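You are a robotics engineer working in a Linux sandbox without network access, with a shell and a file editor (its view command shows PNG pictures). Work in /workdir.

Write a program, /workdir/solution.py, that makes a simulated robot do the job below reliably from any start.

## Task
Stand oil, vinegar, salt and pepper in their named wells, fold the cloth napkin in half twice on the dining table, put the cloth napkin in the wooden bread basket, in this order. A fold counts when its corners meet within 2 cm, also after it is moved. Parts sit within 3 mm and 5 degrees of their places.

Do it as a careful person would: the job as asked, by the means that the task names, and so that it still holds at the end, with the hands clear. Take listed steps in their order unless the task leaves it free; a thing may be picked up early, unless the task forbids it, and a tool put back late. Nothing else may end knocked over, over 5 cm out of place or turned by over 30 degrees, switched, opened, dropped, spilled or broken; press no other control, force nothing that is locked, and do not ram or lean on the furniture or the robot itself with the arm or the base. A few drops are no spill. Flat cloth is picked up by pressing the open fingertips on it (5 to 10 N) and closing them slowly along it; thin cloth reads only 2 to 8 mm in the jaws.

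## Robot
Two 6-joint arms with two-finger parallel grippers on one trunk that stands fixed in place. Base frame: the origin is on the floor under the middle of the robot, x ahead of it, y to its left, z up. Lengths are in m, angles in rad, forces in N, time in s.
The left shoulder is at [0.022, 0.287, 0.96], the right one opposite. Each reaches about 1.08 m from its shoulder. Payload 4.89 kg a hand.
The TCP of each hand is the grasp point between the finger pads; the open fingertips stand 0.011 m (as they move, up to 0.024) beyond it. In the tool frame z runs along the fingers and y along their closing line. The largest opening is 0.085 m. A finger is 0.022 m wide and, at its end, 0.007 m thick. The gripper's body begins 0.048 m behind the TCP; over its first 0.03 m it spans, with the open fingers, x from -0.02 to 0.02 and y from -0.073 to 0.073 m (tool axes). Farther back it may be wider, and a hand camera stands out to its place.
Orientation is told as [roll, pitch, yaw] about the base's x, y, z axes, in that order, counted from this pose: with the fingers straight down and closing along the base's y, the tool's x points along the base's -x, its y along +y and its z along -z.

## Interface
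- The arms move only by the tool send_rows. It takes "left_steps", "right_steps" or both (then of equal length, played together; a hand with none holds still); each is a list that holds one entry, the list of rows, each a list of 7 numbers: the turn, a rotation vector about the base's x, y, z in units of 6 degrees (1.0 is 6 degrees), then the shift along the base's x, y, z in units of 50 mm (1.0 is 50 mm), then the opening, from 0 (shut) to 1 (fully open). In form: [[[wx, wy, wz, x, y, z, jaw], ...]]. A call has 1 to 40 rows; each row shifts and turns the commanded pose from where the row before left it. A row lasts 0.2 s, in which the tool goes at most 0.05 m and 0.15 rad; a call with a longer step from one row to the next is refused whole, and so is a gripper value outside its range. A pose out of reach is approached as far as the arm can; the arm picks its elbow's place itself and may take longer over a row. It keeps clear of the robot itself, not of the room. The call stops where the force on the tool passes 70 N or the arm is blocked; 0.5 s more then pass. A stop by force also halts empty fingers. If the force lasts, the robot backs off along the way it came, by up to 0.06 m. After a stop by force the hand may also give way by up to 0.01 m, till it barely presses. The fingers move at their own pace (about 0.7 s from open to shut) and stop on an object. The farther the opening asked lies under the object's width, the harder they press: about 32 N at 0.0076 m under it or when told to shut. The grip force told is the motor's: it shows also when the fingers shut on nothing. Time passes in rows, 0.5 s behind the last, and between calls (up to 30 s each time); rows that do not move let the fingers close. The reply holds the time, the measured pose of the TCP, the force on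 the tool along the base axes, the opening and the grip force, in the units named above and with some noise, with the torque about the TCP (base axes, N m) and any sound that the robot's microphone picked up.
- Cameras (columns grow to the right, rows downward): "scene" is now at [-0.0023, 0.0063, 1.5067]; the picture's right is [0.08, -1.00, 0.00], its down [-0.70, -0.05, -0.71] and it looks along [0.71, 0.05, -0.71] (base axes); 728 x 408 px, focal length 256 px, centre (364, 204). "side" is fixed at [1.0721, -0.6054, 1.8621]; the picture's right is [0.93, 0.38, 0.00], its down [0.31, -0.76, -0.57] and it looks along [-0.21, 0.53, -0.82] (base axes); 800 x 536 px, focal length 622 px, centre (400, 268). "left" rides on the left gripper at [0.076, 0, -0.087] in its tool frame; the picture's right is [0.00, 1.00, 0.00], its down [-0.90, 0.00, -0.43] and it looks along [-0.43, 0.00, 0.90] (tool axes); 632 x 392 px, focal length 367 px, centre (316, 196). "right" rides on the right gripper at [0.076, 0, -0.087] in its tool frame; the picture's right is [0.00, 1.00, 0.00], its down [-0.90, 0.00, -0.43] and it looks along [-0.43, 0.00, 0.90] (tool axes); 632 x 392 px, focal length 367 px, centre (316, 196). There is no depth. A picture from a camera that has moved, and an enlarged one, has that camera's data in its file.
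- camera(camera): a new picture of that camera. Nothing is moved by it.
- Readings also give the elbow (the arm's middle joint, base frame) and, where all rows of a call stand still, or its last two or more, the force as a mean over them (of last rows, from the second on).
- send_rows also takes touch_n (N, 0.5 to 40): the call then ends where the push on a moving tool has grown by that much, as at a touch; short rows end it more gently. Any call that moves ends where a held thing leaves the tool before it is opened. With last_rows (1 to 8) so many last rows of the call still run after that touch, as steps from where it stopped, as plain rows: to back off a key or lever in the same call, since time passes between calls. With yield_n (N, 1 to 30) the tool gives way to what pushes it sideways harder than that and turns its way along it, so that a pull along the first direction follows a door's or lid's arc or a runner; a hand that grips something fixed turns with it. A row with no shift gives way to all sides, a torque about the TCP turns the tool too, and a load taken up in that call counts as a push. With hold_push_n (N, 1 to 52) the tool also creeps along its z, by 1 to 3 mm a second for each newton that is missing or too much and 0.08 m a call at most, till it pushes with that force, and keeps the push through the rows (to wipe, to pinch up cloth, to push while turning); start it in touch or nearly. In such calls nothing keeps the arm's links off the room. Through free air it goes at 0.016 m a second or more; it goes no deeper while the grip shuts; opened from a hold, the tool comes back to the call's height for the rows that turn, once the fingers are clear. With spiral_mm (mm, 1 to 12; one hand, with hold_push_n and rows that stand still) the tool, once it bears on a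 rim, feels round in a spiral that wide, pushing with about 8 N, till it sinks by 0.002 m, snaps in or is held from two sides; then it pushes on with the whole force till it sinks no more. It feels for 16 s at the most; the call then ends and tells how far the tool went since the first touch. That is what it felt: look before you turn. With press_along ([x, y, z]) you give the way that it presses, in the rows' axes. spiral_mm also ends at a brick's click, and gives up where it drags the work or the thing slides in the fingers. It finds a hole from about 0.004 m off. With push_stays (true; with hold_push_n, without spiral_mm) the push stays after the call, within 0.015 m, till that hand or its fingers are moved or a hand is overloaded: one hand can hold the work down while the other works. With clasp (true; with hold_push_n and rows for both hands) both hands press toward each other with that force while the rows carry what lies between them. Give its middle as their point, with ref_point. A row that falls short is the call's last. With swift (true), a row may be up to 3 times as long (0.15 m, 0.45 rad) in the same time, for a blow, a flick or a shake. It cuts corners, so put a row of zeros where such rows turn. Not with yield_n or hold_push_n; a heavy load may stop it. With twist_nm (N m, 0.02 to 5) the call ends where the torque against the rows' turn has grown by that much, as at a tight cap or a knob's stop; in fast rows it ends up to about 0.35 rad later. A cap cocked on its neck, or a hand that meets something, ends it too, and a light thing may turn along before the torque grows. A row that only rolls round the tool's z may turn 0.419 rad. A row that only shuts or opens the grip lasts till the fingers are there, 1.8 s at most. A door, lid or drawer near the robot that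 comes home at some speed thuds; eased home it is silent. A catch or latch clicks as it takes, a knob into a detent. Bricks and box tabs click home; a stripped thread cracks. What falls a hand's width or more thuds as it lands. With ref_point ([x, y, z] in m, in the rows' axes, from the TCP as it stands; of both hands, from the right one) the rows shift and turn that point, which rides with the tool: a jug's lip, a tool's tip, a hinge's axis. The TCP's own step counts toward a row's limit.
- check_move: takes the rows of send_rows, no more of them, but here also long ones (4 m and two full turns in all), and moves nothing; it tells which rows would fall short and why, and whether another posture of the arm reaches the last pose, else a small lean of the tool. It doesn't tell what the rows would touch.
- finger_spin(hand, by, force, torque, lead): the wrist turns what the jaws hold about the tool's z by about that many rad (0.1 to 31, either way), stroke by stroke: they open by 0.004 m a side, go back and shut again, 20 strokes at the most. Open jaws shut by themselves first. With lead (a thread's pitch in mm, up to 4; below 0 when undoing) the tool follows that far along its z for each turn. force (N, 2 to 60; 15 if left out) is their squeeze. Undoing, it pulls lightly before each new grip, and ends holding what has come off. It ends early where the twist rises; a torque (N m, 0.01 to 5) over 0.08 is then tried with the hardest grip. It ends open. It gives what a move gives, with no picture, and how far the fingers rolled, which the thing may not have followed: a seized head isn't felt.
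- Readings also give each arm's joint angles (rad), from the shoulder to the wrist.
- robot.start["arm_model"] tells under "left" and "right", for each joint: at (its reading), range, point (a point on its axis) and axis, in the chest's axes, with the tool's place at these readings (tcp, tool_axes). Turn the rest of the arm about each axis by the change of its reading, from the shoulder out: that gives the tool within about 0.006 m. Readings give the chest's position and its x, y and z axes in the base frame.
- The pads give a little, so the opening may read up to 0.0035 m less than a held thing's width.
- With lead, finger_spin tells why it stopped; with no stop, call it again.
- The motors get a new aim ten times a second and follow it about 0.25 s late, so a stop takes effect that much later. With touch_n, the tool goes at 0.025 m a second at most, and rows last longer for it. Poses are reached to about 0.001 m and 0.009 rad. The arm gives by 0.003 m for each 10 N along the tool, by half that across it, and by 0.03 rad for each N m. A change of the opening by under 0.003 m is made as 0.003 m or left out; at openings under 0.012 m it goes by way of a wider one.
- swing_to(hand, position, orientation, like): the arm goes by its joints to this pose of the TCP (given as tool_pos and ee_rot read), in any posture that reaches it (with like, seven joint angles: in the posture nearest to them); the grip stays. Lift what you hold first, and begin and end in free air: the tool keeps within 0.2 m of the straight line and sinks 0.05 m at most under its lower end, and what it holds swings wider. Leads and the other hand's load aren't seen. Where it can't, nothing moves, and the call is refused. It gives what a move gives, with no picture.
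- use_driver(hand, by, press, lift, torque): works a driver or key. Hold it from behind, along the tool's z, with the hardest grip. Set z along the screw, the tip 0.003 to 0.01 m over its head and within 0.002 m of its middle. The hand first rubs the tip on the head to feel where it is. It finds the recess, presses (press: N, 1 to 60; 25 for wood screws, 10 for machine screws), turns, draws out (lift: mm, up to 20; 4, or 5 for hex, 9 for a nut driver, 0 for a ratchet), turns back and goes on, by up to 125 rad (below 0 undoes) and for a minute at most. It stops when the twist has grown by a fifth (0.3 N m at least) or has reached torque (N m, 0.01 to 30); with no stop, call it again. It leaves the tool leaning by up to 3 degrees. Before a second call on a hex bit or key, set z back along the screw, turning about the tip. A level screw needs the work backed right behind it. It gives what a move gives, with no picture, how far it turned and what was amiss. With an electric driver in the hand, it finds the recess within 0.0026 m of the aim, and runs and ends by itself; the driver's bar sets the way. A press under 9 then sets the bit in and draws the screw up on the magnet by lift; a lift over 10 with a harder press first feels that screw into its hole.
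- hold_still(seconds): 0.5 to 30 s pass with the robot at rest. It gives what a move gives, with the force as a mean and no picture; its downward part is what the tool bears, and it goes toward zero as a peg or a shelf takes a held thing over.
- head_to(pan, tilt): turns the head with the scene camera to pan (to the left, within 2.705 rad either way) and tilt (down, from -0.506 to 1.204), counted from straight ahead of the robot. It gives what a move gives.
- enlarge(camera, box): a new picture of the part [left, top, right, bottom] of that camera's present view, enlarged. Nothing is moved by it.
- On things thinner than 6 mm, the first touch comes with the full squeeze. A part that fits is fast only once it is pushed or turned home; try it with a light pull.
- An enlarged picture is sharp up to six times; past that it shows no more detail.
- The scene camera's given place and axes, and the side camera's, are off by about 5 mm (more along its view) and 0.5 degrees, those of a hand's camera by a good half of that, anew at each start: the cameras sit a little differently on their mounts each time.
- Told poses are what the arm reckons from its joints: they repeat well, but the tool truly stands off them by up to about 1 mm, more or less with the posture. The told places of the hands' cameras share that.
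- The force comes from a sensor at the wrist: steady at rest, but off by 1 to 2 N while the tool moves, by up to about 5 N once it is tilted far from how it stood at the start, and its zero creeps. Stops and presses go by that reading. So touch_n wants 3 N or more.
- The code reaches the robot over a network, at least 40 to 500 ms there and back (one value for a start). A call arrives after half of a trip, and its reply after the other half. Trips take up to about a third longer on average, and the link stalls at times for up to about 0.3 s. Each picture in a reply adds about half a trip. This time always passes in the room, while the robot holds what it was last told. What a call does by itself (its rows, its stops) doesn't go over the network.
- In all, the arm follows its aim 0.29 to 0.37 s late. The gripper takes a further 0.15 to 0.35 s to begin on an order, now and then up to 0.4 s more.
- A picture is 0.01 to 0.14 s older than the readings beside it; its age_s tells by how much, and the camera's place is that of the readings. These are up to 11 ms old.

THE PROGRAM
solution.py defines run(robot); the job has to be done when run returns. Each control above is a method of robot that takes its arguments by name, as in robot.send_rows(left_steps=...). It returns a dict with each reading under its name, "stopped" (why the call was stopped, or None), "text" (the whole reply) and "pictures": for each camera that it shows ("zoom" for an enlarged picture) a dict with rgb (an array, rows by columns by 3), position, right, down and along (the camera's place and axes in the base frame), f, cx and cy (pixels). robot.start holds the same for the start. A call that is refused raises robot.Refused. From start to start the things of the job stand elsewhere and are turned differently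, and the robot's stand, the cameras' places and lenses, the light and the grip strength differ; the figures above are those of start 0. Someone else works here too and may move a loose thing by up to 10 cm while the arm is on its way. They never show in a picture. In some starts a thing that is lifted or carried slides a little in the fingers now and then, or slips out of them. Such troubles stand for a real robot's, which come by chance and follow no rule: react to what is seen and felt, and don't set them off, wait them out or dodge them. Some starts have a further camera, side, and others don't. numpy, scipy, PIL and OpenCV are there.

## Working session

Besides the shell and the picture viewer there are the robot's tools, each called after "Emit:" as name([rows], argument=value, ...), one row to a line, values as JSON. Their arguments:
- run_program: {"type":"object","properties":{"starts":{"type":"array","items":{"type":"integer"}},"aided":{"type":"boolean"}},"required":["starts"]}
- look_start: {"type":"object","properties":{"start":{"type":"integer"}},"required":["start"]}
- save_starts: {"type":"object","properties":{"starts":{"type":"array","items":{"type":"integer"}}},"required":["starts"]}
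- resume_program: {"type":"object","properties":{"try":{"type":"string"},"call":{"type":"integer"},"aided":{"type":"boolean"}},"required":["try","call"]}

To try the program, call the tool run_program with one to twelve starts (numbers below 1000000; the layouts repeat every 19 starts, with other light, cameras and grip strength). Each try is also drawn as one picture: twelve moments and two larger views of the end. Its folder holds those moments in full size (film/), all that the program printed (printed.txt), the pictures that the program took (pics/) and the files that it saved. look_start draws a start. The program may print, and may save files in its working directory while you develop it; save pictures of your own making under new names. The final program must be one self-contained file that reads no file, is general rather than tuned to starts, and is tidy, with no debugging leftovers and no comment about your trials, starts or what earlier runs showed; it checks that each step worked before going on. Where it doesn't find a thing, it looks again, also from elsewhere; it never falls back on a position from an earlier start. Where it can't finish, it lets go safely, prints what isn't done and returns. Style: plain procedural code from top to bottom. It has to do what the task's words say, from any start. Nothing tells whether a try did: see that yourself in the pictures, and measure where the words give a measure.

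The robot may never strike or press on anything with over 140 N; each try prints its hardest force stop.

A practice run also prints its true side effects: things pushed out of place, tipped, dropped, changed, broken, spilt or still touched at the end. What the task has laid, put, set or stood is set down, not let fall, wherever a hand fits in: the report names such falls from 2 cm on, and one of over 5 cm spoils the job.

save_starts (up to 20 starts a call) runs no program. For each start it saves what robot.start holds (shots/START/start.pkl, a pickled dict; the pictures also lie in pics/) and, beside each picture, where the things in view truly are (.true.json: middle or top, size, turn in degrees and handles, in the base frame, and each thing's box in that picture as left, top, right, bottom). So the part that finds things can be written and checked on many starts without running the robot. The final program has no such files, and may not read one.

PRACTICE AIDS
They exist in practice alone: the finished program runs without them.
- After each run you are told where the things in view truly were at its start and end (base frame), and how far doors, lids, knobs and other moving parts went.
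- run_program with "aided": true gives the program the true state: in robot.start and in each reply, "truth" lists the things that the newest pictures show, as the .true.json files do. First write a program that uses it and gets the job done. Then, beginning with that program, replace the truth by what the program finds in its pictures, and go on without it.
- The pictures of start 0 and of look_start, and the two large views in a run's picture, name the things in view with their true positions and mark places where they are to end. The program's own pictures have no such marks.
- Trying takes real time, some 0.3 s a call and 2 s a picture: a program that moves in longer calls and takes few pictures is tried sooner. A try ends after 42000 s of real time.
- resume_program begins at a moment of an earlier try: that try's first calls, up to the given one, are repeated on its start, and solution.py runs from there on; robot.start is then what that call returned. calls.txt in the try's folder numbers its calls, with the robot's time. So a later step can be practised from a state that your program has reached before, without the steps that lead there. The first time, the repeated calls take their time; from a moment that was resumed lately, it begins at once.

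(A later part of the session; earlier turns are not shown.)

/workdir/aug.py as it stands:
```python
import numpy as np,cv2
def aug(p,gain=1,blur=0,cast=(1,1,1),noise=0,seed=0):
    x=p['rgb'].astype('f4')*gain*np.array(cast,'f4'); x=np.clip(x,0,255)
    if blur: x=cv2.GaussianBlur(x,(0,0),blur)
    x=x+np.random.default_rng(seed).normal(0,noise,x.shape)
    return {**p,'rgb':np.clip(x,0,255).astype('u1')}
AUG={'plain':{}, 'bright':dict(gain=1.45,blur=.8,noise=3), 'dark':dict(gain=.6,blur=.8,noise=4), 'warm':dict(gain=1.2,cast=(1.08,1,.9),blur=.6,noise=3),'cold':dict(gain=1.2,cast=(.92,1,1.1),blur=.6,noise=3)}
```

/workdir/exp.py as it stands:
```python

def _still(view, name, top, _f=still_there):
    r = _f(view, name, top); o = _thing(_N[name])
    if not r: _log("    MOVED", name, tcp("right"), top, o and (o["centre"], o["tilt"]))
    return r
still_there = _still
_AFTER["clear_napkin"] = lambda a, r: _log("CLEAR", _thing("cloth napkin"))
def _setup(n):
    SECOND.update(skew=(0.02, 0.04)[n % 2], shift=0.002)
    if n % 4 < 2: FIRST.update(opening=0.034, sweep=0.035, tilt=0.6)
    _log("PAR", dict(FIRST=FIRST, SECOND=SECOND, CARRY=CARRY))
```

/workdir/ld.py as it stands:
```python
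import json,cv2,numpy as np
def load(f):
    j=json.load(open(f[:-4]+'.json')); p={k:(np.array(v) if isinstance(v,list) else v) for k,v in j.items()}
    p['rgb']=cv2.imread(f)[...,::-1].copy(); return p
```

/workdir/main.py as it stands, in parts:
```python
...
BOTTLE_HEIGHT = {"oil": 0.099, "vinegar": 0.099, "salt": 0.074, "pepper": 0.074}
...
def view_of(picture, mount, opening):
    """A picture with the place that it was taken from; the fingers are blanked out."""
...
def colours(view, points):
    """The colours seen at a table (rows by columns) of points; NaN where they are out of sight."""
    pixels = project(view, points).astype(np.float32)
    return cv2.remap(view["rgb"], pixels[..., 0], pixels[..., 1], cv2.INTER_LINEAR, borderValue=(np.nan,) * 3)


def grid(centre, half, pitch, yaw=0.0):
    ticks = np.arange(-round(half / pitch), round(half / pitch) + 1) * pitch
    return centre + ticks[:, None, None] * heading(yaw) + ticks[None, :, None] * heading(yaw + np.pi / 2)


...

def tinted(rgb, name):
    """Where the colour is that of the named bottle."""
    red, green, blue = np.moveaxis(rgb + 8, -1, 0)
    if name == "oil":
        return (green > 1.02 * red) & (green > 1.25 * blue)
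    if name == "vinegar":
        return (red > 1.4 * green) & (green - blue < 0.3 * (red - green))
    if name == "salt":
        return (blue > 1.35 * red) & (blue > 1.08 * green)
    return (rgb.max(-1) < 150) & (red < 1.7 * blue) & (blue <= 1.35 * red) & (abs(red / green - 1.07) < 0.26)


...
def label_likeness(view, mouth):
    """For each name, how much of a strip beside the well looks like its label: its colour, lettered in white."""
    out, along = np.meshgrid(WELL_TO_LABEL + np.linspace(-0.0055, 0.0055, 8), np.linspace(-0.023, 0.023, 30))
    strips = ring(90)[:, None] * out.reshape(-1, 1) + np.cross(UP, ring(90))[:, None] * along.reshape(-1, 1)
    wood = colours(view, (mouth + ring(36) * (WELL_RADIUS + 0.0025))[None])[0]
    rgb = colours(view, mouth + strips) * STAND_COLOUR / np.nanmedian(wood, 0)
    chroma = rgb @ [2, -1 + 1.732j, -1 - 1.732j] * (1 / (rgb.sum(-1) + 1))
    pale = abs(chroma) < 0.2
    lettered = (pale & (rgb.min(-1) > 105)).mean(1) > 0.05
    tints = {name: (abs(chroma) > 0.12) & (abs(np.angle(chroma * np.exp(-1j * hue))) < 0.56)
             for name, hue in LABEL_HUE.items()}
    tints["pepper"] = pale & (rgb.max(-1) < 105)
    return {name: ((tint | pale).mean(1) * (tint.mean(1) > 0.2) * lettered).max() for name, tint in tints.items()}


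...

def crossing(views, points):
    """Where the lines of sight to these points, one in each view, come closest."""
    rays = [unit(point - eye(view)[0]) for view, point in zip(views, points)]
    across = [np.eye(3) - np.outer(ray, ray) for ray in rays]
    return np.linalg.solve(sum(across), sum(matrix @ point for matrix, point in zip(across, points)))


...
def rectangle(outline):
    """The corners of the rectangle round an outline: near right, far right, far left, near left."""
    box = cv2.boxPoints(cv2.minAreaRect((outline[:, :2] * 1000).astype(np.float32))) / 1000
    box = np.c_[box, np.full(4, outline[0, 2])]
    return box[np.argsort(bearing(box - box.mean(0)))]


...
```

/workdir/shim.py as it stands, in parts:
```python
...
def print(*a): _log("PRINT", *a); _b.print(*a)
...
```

View /workdir/my/a.png

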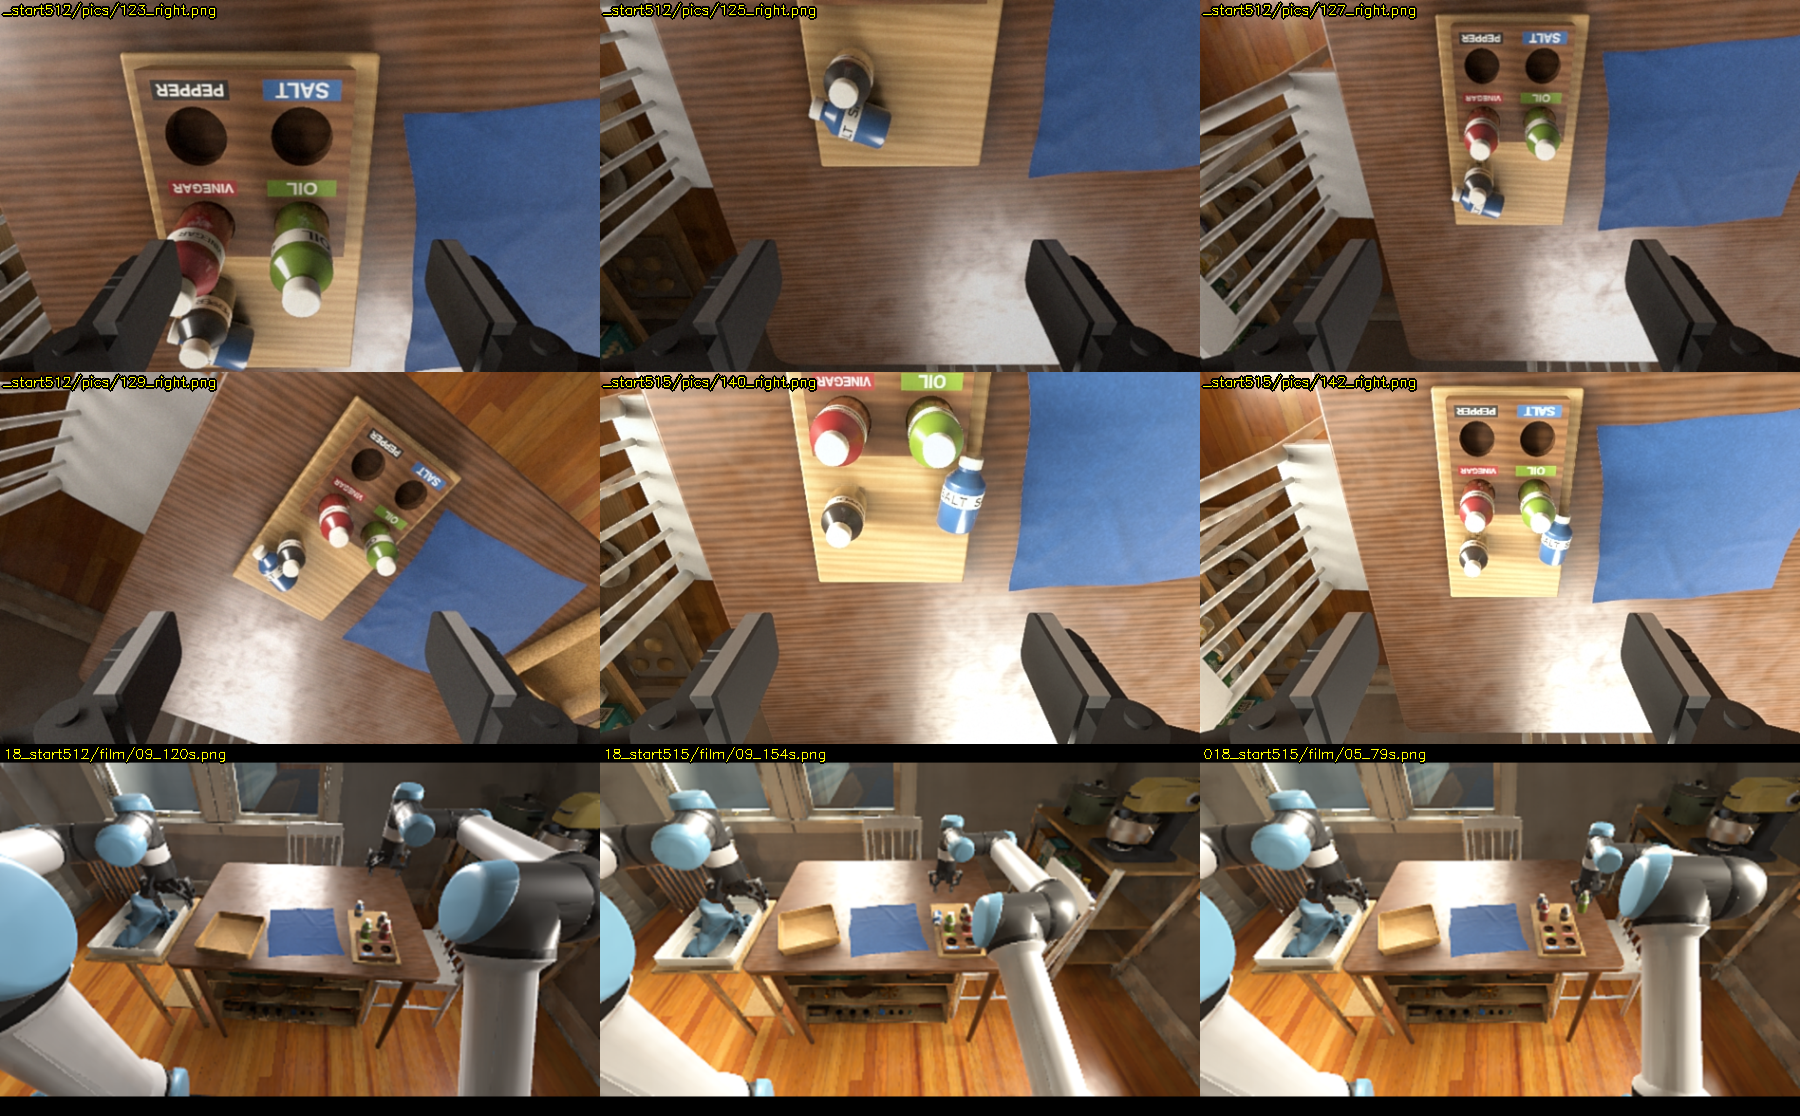

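```bash
cd /workdir
python3 - <<'EOF'
s=open('main.py').read()
s=s.replace('''    chroma = rgb @ [2, -1 + 1.732j, -1 - 1.732j] * (1 / (rgb.sum(-1) + 1))
    pale = abs(chroma) < 0.2
''','''    pale = abs(chroma(rgb)) < 0.2
''').replace('''(abs(chroma) > 0.12) & (abs(np.angle(chroma * np.exp(-1j * hue))) < 0.56)''','''(abs(chroma(rgb)) > 0.12) & (abs(np.angle(chroma(rgb) * np.exp(-1j * hue))) < 0.56)''')
s=s.replace('''def tinted(''','''def chroma(rgb):
    """Colours as complex numbers: the angle is the hue, and the length is zero for greys."""
    return rgb @ [2, -1 + 1.732j, -1 - 1.732j] * (1 / (rgb.sum(-1) + 1))


def tinted(''')
s=s.replace('''def crossing(''','''def see_lying(view, name, around, half):
    """The middle of the named bottle lying on its side, and the bearing of its cap; or None."""
    end = BOTTLE_HEIGHT[name] / 2

    def best_match(centre, reach, pitch, yaws):
        found = []
        for yaw in yaws:
            points = grid(centre, reach + end, pitch, yaw)
            rgb = colours(view, points)
            tint, white = tinted(rgb, name), (abs(chroma(rgb)) < 0.22) & (rgb.min(-1) > 90)

            def share(image, first, last, width):
                window = (int(width / pitch) | 1, int((last - first) / pitch) | 1)
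                mean = cv2.blur(image.astype(np.float32), window, borderType=cv2.BORDER_CONSTANT)
                return np.roll(mean, -round((first + last) / 2 / pitch), 0)

            score = (share(tint, -end, 0.02 - end, 0.04) * share(tint, end - 0.032, end - 0.016, 0.034)
                     * share(tint | white, -end, end - 0.025, 0.04) * share(white, end - 0.01, end, 0.022))
            found.append((score.max(), points.reshape(-1, 3)[score.argmax()], yaw))
        return max(found, key=lambda entry: entry[0])

    _, middle, yaw = best_match(around, half, 0.002, np.radians(np.arange(-180, 180, 12)))
    score, middle, yaw = best_match(middle, 0.008, 0.001, yaw + np.radians(np.arange(-12, 13, 2)))
    print(round(score,2), end=' ')
    return (middle, yaw) if score > 0.0 else None


def crossing(''')
open('main.py','w').write(s)
EOF
cat > t_l.py <<'EOF'
import glob,time
from main import *
from ld import load
from aug import *
np.set_printoptions(precision=3,suppress=True,linewidth=200)
ims=[]
for d,n,true,k in (('018_start512','salt',(.893,-.29),6),('018_start515','salt',(.83,-.167),6),('012_start2','pepper',(.938,-.305),5)):
    for f in sorted(glob.glob(f'runs/{d}/pics/*right.png'))[-k:]:
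        p=load(f); v=view_of(p,np.zeros(6),.085)
        print(f[9:],end=' '); t=time.time()
        r=see_lying(v,n,np.array([.87,-.24,.786]),.2)
        if r is None: print(); continue
        print(r[0][:2]-true,round(np.degrees(r[1])),'others:',end=' ')
        for o in BOTTLE_HEIGHT:
            if o!=n: see_lying(v,o,np.array([.87,-.24,.786]),.2)
        print('%.1fs'%(time.time()-t))
        P=grid(r[0],.06,.0005,r[1])[::-1,::-1]; rgb=colours(v,P); im=np.nan_to_num(rgb).astype('u1').copy()
        e=int(BOTTLE_HEIGHT[n]*1000); cv2.rectangle(im,(80,120-e),(160,120+e),(255,0,0),1)
        m=np.dstack([tinted(rgb,n)*255]+[((abs(chroma(rgb))<.22)&(rgb.min(-1)>90))*160]*2).astype('u1')
        ims.append(np.vstack([im,m]))
ims+=[0*ims[0]]*(-len(ims)%8)
cv2.imwrite('my/a.png',np.vstack([np.hstack(ims[i:i+8]) for i in range(0,len(ims),8)])[...,::-1])
EOF
python3 t_l.py
```

```text
start512/pics/123_right.png 0.07 [-0.128  0.196] -54 others: 0.16 0.04 0.95 1.3s
start512/pics/125_right.png 0.0 
start512/pics/127_right.png 1.0 [0.023 0.221] -100 others: 0.11 0.08 1.0 0.9s
start512/pics/129_right.png 0.19 [0.036 0.255] 72 others: 0.14 0.1 0.99 0.9s
start512/pics/132_right.png 1.0 [0.019 0.232] -100 others: 0.16 0.15 0.97 1.1s
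start512/pics/134_right.png 1.0 [-0.136  0.208] -92 others: 0.3 0.27 1.0 1.0s
start515/pics/137_right.png 0.53 [-0.08   0.069] -54 others: 0.23 0.03 0.63 1.3s
start515/pics/140_right.png 1.0 [0.098 0.089] -88 others: 0.03 0.02 0.4 1.1s
start515/pics/142_right.png 1.0 [0.087 0.093] -102 others: 0.14 0.06 0.87 1.0s
start515/pics/144_right.png 0.0 
start515/pics/146_right.png 1.0 [0.082 0.103] -102 others: 0.22 0.13 0.7 1.2s
start515/pics/149_right.png 1.0 [-0.076  0.079] -94 others: 0.39 0.29 0.18 1.0s
start2/pics/129_right.png 0.95 [0.039 0.038] -120 others: 0.0 0.01 0.07 1.1s
start2/pics/131_right.png 1.0 [0.14 0.06] -192 others: 0.25 0.13 1.0 0.9s
start2/pics/133_right.png 1.0 [ 0.054 -0.047] -192 others: 0.23 0.12 0.17 0.9s
start2/pics/136_right.png 1.0 [-0.064  0.196] 0 others: 0.26 0.2 1.0 1.2s
start2/pics/138_right.png 1.0 [0.142 0.058] -192 others: 0.4 0.32 1.0 0.9s
```

View /workdir/my/a.png

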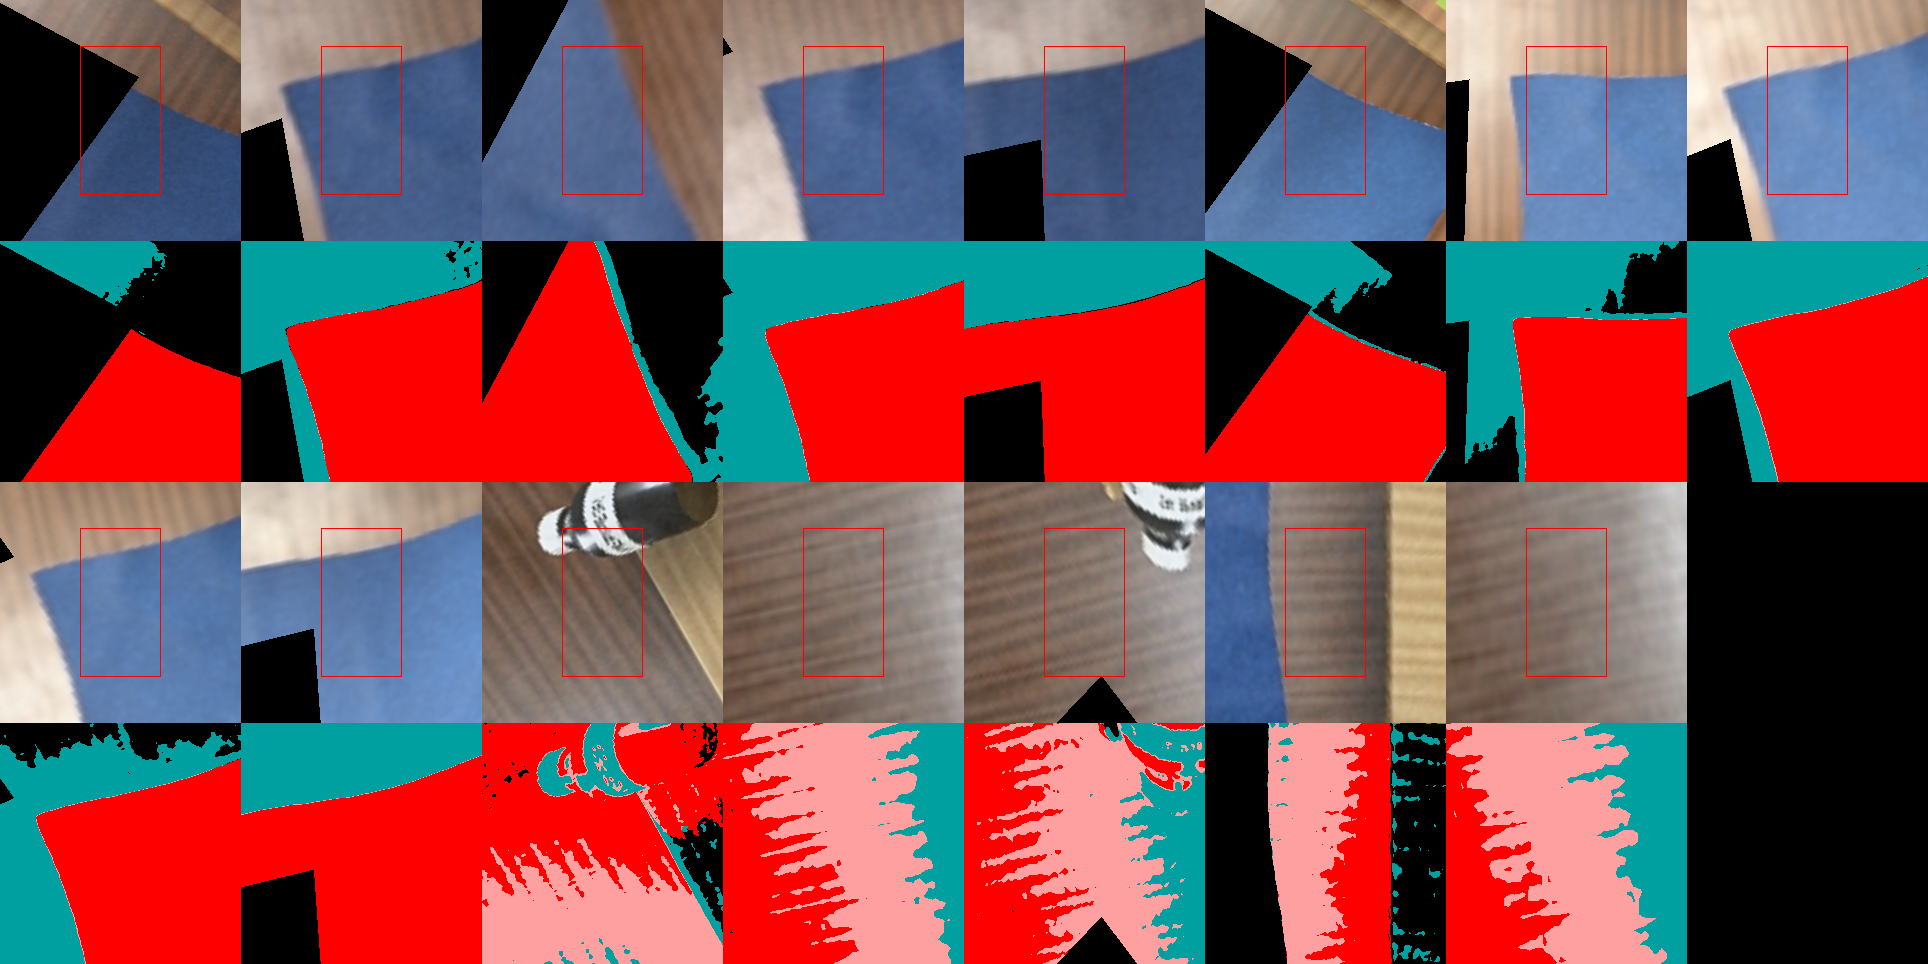

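```bash
cd /workdir && wc -l main.py shim.py exp.py && sed -n 1,330p main.py
```

```text
 1059 main.py
   68 shim.py
   11 exp.py
 1138 total
"""Stand oil, vinegar, salt and pepper in their wells, fold the napkin in half twice and lay it in the basket.

Everything is found and measured with the two hand cameras. A hand's turn is counted from "fingers straight
down, closing along y"; the hand's own axes are then ahead, left and up. Lengths are in m, angles in rad.
"""
from itertools import chain

import cv2
import numpy as np
from scipy.optimize import least_squares
from scipy.spatial.transform import Rotation

UP = np.array([0.0, 0.0, 1.0])
HANDS = ("left", "right")

# The hands.
WIDE = 0.085
BOTTLE_OPENING = 0.060
FINGERTIP = 0.0245                            # the shut fingertips stand this far beyond the TCP
CAMERA = np.array([-0.076, 0.0, 0.087])       # from the TCP, in the hand's axes
CLEAR_SIGHT = np.array([0.31, 0.0, -0.95])    # through the middle of the part of the picture that no finger hides

# The things.
USUAL_TABLE_HEIGHT = 0.75                     # only to aim the first looks; the height is then measured
BOTTLE_HEIGHT = {"oil": 0.099, "vinegar": 0.099, "salt": 0.074, "pepper": 0.074}
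BOTTLE_RADIUS, CAP_RADIUS, CAP_HEIGHT = 0.020, 0.0109, 0.0092
WELL_RADIUS, WELL_DEPTH, WELL_TO_LABEL = 0.021, 0.018, 0.032
STAND_HEIGHT, BOARD_HEIGHT = 0.026, 0.016
STAND_COLOUR = np.array([125, 94, 68])        # in white light; the labels' colours are judged against it
LABEL_HUE = {"oil": 1.43, "vinegar": -0.28, "salt": 3.7}    # the pepper's label is black
CLOTH_BLUENESS = 0.13
BASKET_HALF, BASKET_WALL, BASKET_HEIGHT, BASKET_FLOOR = 0.115, 0.008, 0.040, 0.004

# Spots that a hand looks at, with its yaw, to search the part of the table that the arms can reach.
SEARCH = {"left": [((0.80, 0.15), 0.0), ((0.78, 0.35), 0.0), ((0.75, -0.03), -0.4), ((0.62, 0.20), 0.0)],
          "right": [((0.80, -0.25), 0.0), ((0.80, -0.30), 0.6), ((0.75, 0.00), 0.4), ((0.62, -0.25), 0.0)]}

state = {}


class Stuck(Exception):
    """A step could not be done."""


# ---------------------------------------------------------------- geometry

def unit(vector):
    return vector / np.linalg.norm(vector)


def level(vector):
    return np.asarray(vector) * [1, 1, 0]


def heading(angle):
    angle = np.asarray(angle, float)
    return np.stack([np.cos(angle), np.sin(angle), 0 * angle], -1)


def bearing(vector):
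    return np.arctan2(vector[..., 1], vector[..., 0])


def ring(count):
    return heading(np.arange(count) * 2 * np.pi / count)


def at_height(point, z):
    return np.array([point[0], point[1], z])


def facing(yaw=0.0, lean=0.0):
    """A hand's turn; a positive lean points the fingers ahead."""
    return Rotation.from_euler("ZY", [yaw, -lean])


# ---------------------------------------------------------------- moving

def reading(hand, name):
    return state["reply"][f"{hand}_{name}"]


def tcp(hand):
    return np.array(reading(hand, "tool_pos"))


def turn(hand):
    return Rotation.from_euler("xyz", reading(hand, "ee_rot"))


def spare_reach(hand, place, rotation):
    """How much of the upper arm's and the forearm's length is left with the TCP in this pose."""
    x, y, z = np.moveaxis(place + rotation.apply(UP) * 0.242 - state["shoulder"][hand], -1, 0)
    return 0.813 - np.hypot(np.sqrt(np.maximum(x ** 2 + y ** 2 - 0.134 ** 2, 0.0)) - 0.1, z)


def within_reach(hand, place, rotation):
    while spare_reach(hand, place, rotation) < 0.002 and np.linalg.norm(level(place)) > 0.4:
        place = place - 0.002 * unit(level(place - state["shoulder"][hand]))
    return place


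def follow(paths, **options):
    """Play a list of (place, turn, opening) for each hand, a row each. Returns why it stopped, or None."""
    rows = {hand: [] for hand in paths}
    last = {hand: (tcp(hand), turn(hand)) for hand in paths}
    for poses in zip(*paths.values()):
        legs = {hand: (pose[0] - last[hand][0], (pose[1] * last[hand][1].inv()).as_rotvec())
                for hand, pose in zip(paths, poses)}
        cuts = 1 + int(max(max(np.linalg.norm(shift) / 0.045, np.linalg.norm(spin) / 0.14)
                           for shift, spin in legs.values()))
        for hand, pose in zip(paths, poses):
            shift, spin = legs[hand]
            row = [*spin / cuts / np.radians(6), *shift / cuts / 0.05, min(pose[2] / WIDE, 1.0)]
            rows[hand] += [[float(value) for value in row]] * cuts
            last[hand] = pose
            state["opening"][hand] = pose[2]
    for first in range(0, max(map(len, rows.values())), 40):
        steps = {f"{hand}_steps": [rows[hand][first:first + 40]] for hand in rows}
        state["reply"] = state["robot"].send_rows(**steps, **options)
        if state["reply"]["stopped"]:
            break
    return state["reply"]["stopped"]


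def slide(goals, step=0.04, spin_step=0.12, **options):
    """Move each hand straight to its (place, turn, opening); None keeps the opening. Returns why it stopped."""
    spins = {hand: (goal[1] * turn(hand).inv()).as_rotvec() for hand, goal in goals.items()}
    count = 1 + int(max(max(np.linalg.norm(goal[0] - tcp(hand)) / step, np.linalg.norm(spins[hand]) / spin_step)
                        for hand, goal in goals.items()))
    paths = {}
    for hand, (place, _, opening) in goals.items():
        opening = state["opening"][hand] if opening is None else opening
        paths[hand] = [(tcp(hand) + (place - tcp(hand)) * part, Rotation.from_rotvec(spins[hand] * part) * turn(hand),
                        opening) for part in np.arange(1, count + 1) / count]
    return follow(paths, **options)


def travel(goals, step=0.04):
    """Move empty hands through free air, and make sure that they arrive."""
    for _ in range(3):
        slide(goals, step)
        if all(np.linalg.norm(tcp(hand) - goal[0]) < 0.004 for hand, goal in goals.items()):
            return
    raise Stuck("a hand did not get where it was sent")


def set_opening(hand, opening):
    follow({hand: [(tcp(hand), turn(hand), opening)]})


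def rise(*hands):
    """Take the hands up to where their fingers clear everything on the table."""
    z = state["table"] + 0.165
    goals = {hand: (within_reach(hand, at_height(tcp(hand), z), turn(hand)), turn(hand), None)
             for hand in hands if tcp(hand)[2] < z - 0.02}
    if goals:
        travel(goals, step=0.03)


def park(*hands):
    rise(*hands)
    travel({hand: (at_height(state["shoulder"][hand] + [0.52, 0, 0], state["table"] + 0.3), facing(), WIDE)
            for hand in hands})


# ---------------------------------------------------------------- cameras

def view_of(picture, mount, opening):
    """A picture with the place that it was taken from; the fingers are blanked out."""
    rgb = np.array(picture["rgb"], np.float32)[..., :3]
    rows, columns = np.indices(rgb.shape[:2])
    low = (rows - picture["cy"]) / picture["f"]
    aside = abs(columns - picture["cx"]) / picture["f"]
    rgb[(low > 0.08 + 0.6 * opening) & (aside > opening * 4 - 0.03)] = np.nan
    axes = np.array([picture["right"], picture["down"], picture["along"]], float).T
    return {"rgb": rgb, "f": picture["f"], "centre": np.array([picture["cx"], picture["cy"]]) - 0.5,
            "position": np.array(picture["position"], float), "axes": Rotation.from_matrix(axes), "mount": mount}


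def look(hand):
    picture = state["robot"].camera(camera=hand)["pictures"][hand]
    return view_of(picture, state["mount"][hand], reading(hand, "grip_width"))


def look_at(hand, spot, distance, yaw=0.0, lean=0.0):
    rotation = facing(yaw, lean)
    place = spot - rotation.apply(CAMERA + CLEAR_SIGHT * distance)
    place[2] = max(place[2], state["table"] + 0.165)
    rise(hand)
    travel({hand: (within_reach(hand, place, rotation), rotation, WIDE)})
    return look(hand)


def searching(hand, z):
    """Views of the table from one place after another, each with the spot that it is aimed at."""
    for spot, yaw in SEARCH[hand]:
        spot = at_height(spot, z)
        yield look_at(hand, spot, 0.5, yaw, 0.15), spot


def eye(view):
    """The camera's place and axes, corrected by how it sits on its mount."""
    return (view["position"] + view["axes"].apply(view["mount"][:3]),
            (view["axes"] * Rotation.from_rotvec(view["mount"][3:])).as_matrix())


def project(view, points):
    place, axes = eye(view)
    local = (points - place) @ axes
    return view["centre"] + view["f"] * local[..., :2] / np.maximum(local[..., 2:], 1e-3)


def on_plane(view, pixels, z):
    place, axes = eye(view)
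    rays = np.concatenate([(pixels - view["centre"]) / view["f"], np.ones_like(pixels[..., :1])], -1) @ axes.T
    return place + rays * (z - place[2]) / rays[..., 2:]


def colours(view, points):
    """The colours seen at a table (rows by columns) of points; NaN where they are out of sight."""
    pixels = project(view, points).astype(np.float32)
    return cv2.remap(view["rgb"], pixels[..., 0], pixels[..., 1], cv2.INTER_LINEAR, borderValue=(np.nan,) * 3)


def grid(centre, half, pitch, yaw=0.0):
    ticks = np.arange(-round(half / pitch), round(half / pitch) + 1) * pitch
    return centre + ticks[:, None, None] * heading(yaw) + ticks[None, :, None] * heading(yaw + np.pi / 2)


def peaks(points, score, least, most=6):
    """The points where the score is highest nearby, best first."""
    score = np.nan_to_num(score).astype(np.float32)
    best = (score == cv2.dilate(score, np.ones((15, 15), np.uint8))) & (score > least)
    return points[best][np.argsort(-score[best])[:most]]


def radial_edges(view, centres, radius, span, rising):
    """Where the brightness steps on each spoke of a circle, and on which spokes it does so clearly."""
    spokes = ring(len(centres))
    radii = radius + np.arange(-span, span, 0.0001)
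    light = colours(view, centres[:, None] + spokes[:, None] * radii[:, None])
    light = light.mean(-1) if rising else -light.min(-1)
    slope = np.nan_to_num(np.gradient(cv2.GaussianBlur(light, (0, 0), sigmaX=3.5, sigmaY=0.01), axis=1))
    where, strength = slope.argmax(1), slope.max(1)
    clear = (where > 0) & (where < len(radii) - 1) & (strength > max(0.3 * np.percentile(strength, 75), 0.2))
    return centres + spokes * radii[where, None], clear


def calibrate(hand, views, marks, measure):
    """Find how a camera sits on its mount from several views of marks on one level plane; returns the marks."""
    marks = np.array(marks)
    for _ in range(2):
        seen = [(view, index, measure(view, mark)) for view in views for index, mark in enumerate(marks)]
        seen = [(view, index, project(view, point)) for view, index, point in seen if point is not None]

        def unpack(values):
            return np.c_[values[7:].reshape(-1, 2), np.full(len(marks), values[6])]

        def misses(values):
            points = unpack(values)
            pixels = [project({**view, "mount": values[:6]}, points[index]) - pixel for view, index, pixel in seen]
            return np.r_[np.ravel(pixels) / 0.3, values[:3] / 0.003, values[3:6] / 0.005]

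        if len(seen) < 2.5 * len(marks):
            return None
        fit = least_squares(misses, np.r_[state["mount"][hand], marks[0, 2], marks[:, :2].ravel()],
                            x_scale=0.001, loss="soft_l1", f_scale=2)
        marks = unpack(fit.x)
        for view in views:
            view["mount"] = fit.x[:6]
    if np.median(abs(fit.fun)) > 3:
        return None
    state["mount"][hand] = fit.x[:6]
    return marks


# ---------------------------------------------------------------- seeing wells and bottles

def chroma(rgb):
    """Colours as complex numbers: the angle is the hue, and the length is zero for greys."""
    return rgb @ [2, -1 + 1.732j, -1 - 1.732j] * (1 / (rgb.sum(-1) + 1))


def tinted(rgb, name):
    """Where the colour is that of the named bottle."""
    red, green, blue = np.moveaxis(rgb + 8, -1, 0)
    if name == "oil":
        return (green > 1.02 * red) & (green > 1.25 * blue)
    if name == "vinegar":
        return (red > 1.4 * green) & (green - blue < 0.3 * (red - green))
    if name == "salt":
        return (blue > 1.35 * red) & (blue > 1.08 * green)
    return (rgb.max(-1) < 150) & (red < 1.7 * blue) & (blue <= 1.35 * red) & (abs(red / green - 1.07) < 0.26)


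def well_centre(view, guess):
    """The middle of the well's mouth near the guess, or None."""
    centre, radius = guess, WELL_RADIUS
    for span in (0.007, 0.002):
        edge, clear = radial_edges(view, np.tile(centre, (72, 1)), radius, span, rising=True)
        if clear.sum() < 40:
            return None
        fit = least_squares(lambda values: np.linalg.norm(edge[clear, :2] - values[:2], axis=1) - values[2],
                            [*centre[:2], radius], x_scale=0.001, loss="cauchy", f_scale=0.0003, gtol=None)
        centre, radius = at_height(fit.x, centre[2]), fit.x[2]
    return centre if (abs(fit.fun) < 0.0005).sum() > 52 and abs(radius - WELL_RADIUS) < 0.002 else None


def label_likeness(view, mouth):
    """For each name, how much of a strip beside the well looks like its label: its colour, lettered in white."""
    out, along = np.meshgrid(WELL_TO_LABEL + np.linspace(-0.0055, 0.0055, 8), np.linspace(-0.023, 0.023, 30))
    strips = ring(90)[:, None] * out.reshape(-1, 1) + np.cross(UP, ring(90))[:, None] * along.reshape(-1, 1)
    wood = colours(view, (mouth + ring(36) * (WELL_RADIUS + 0.0025))[None])[0]
    rgb = colours(view, mouth + strips) * STAND_COLOUR / np.nanmedian(wood, 0)
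    pale = abs(chroma(rgb)) < 0.2
    lettered = (pale & (rgb.min(-1) > 105)).mean(1) > 0.05
    tints = {name: (abs(chroma(rgb)) > 0.12) & (abs(np.angle(chroma(rgb) * np.exp(-1j * hue))) < 0.56)
             for name, hue in LABEL_HUE.items()}
    tints["pepper"] = pale & (rgb.max(-1) < 105)
    return {name: ((tint | pale).mean(1) * (tint.mean(1) > 0.2) * lettered).max() for name, tint in tints.items()}


def see_mouths(view, around, half):
    """The middles of the empty wells in view."""
    pitch = 0.0015
    points = grid(around, half, pitch)
    light = cv2.GaussianBlur(np.log(colours(view, points).mean(-1) + 10), (0, 0), 0.8)

    def beside(offset):
```

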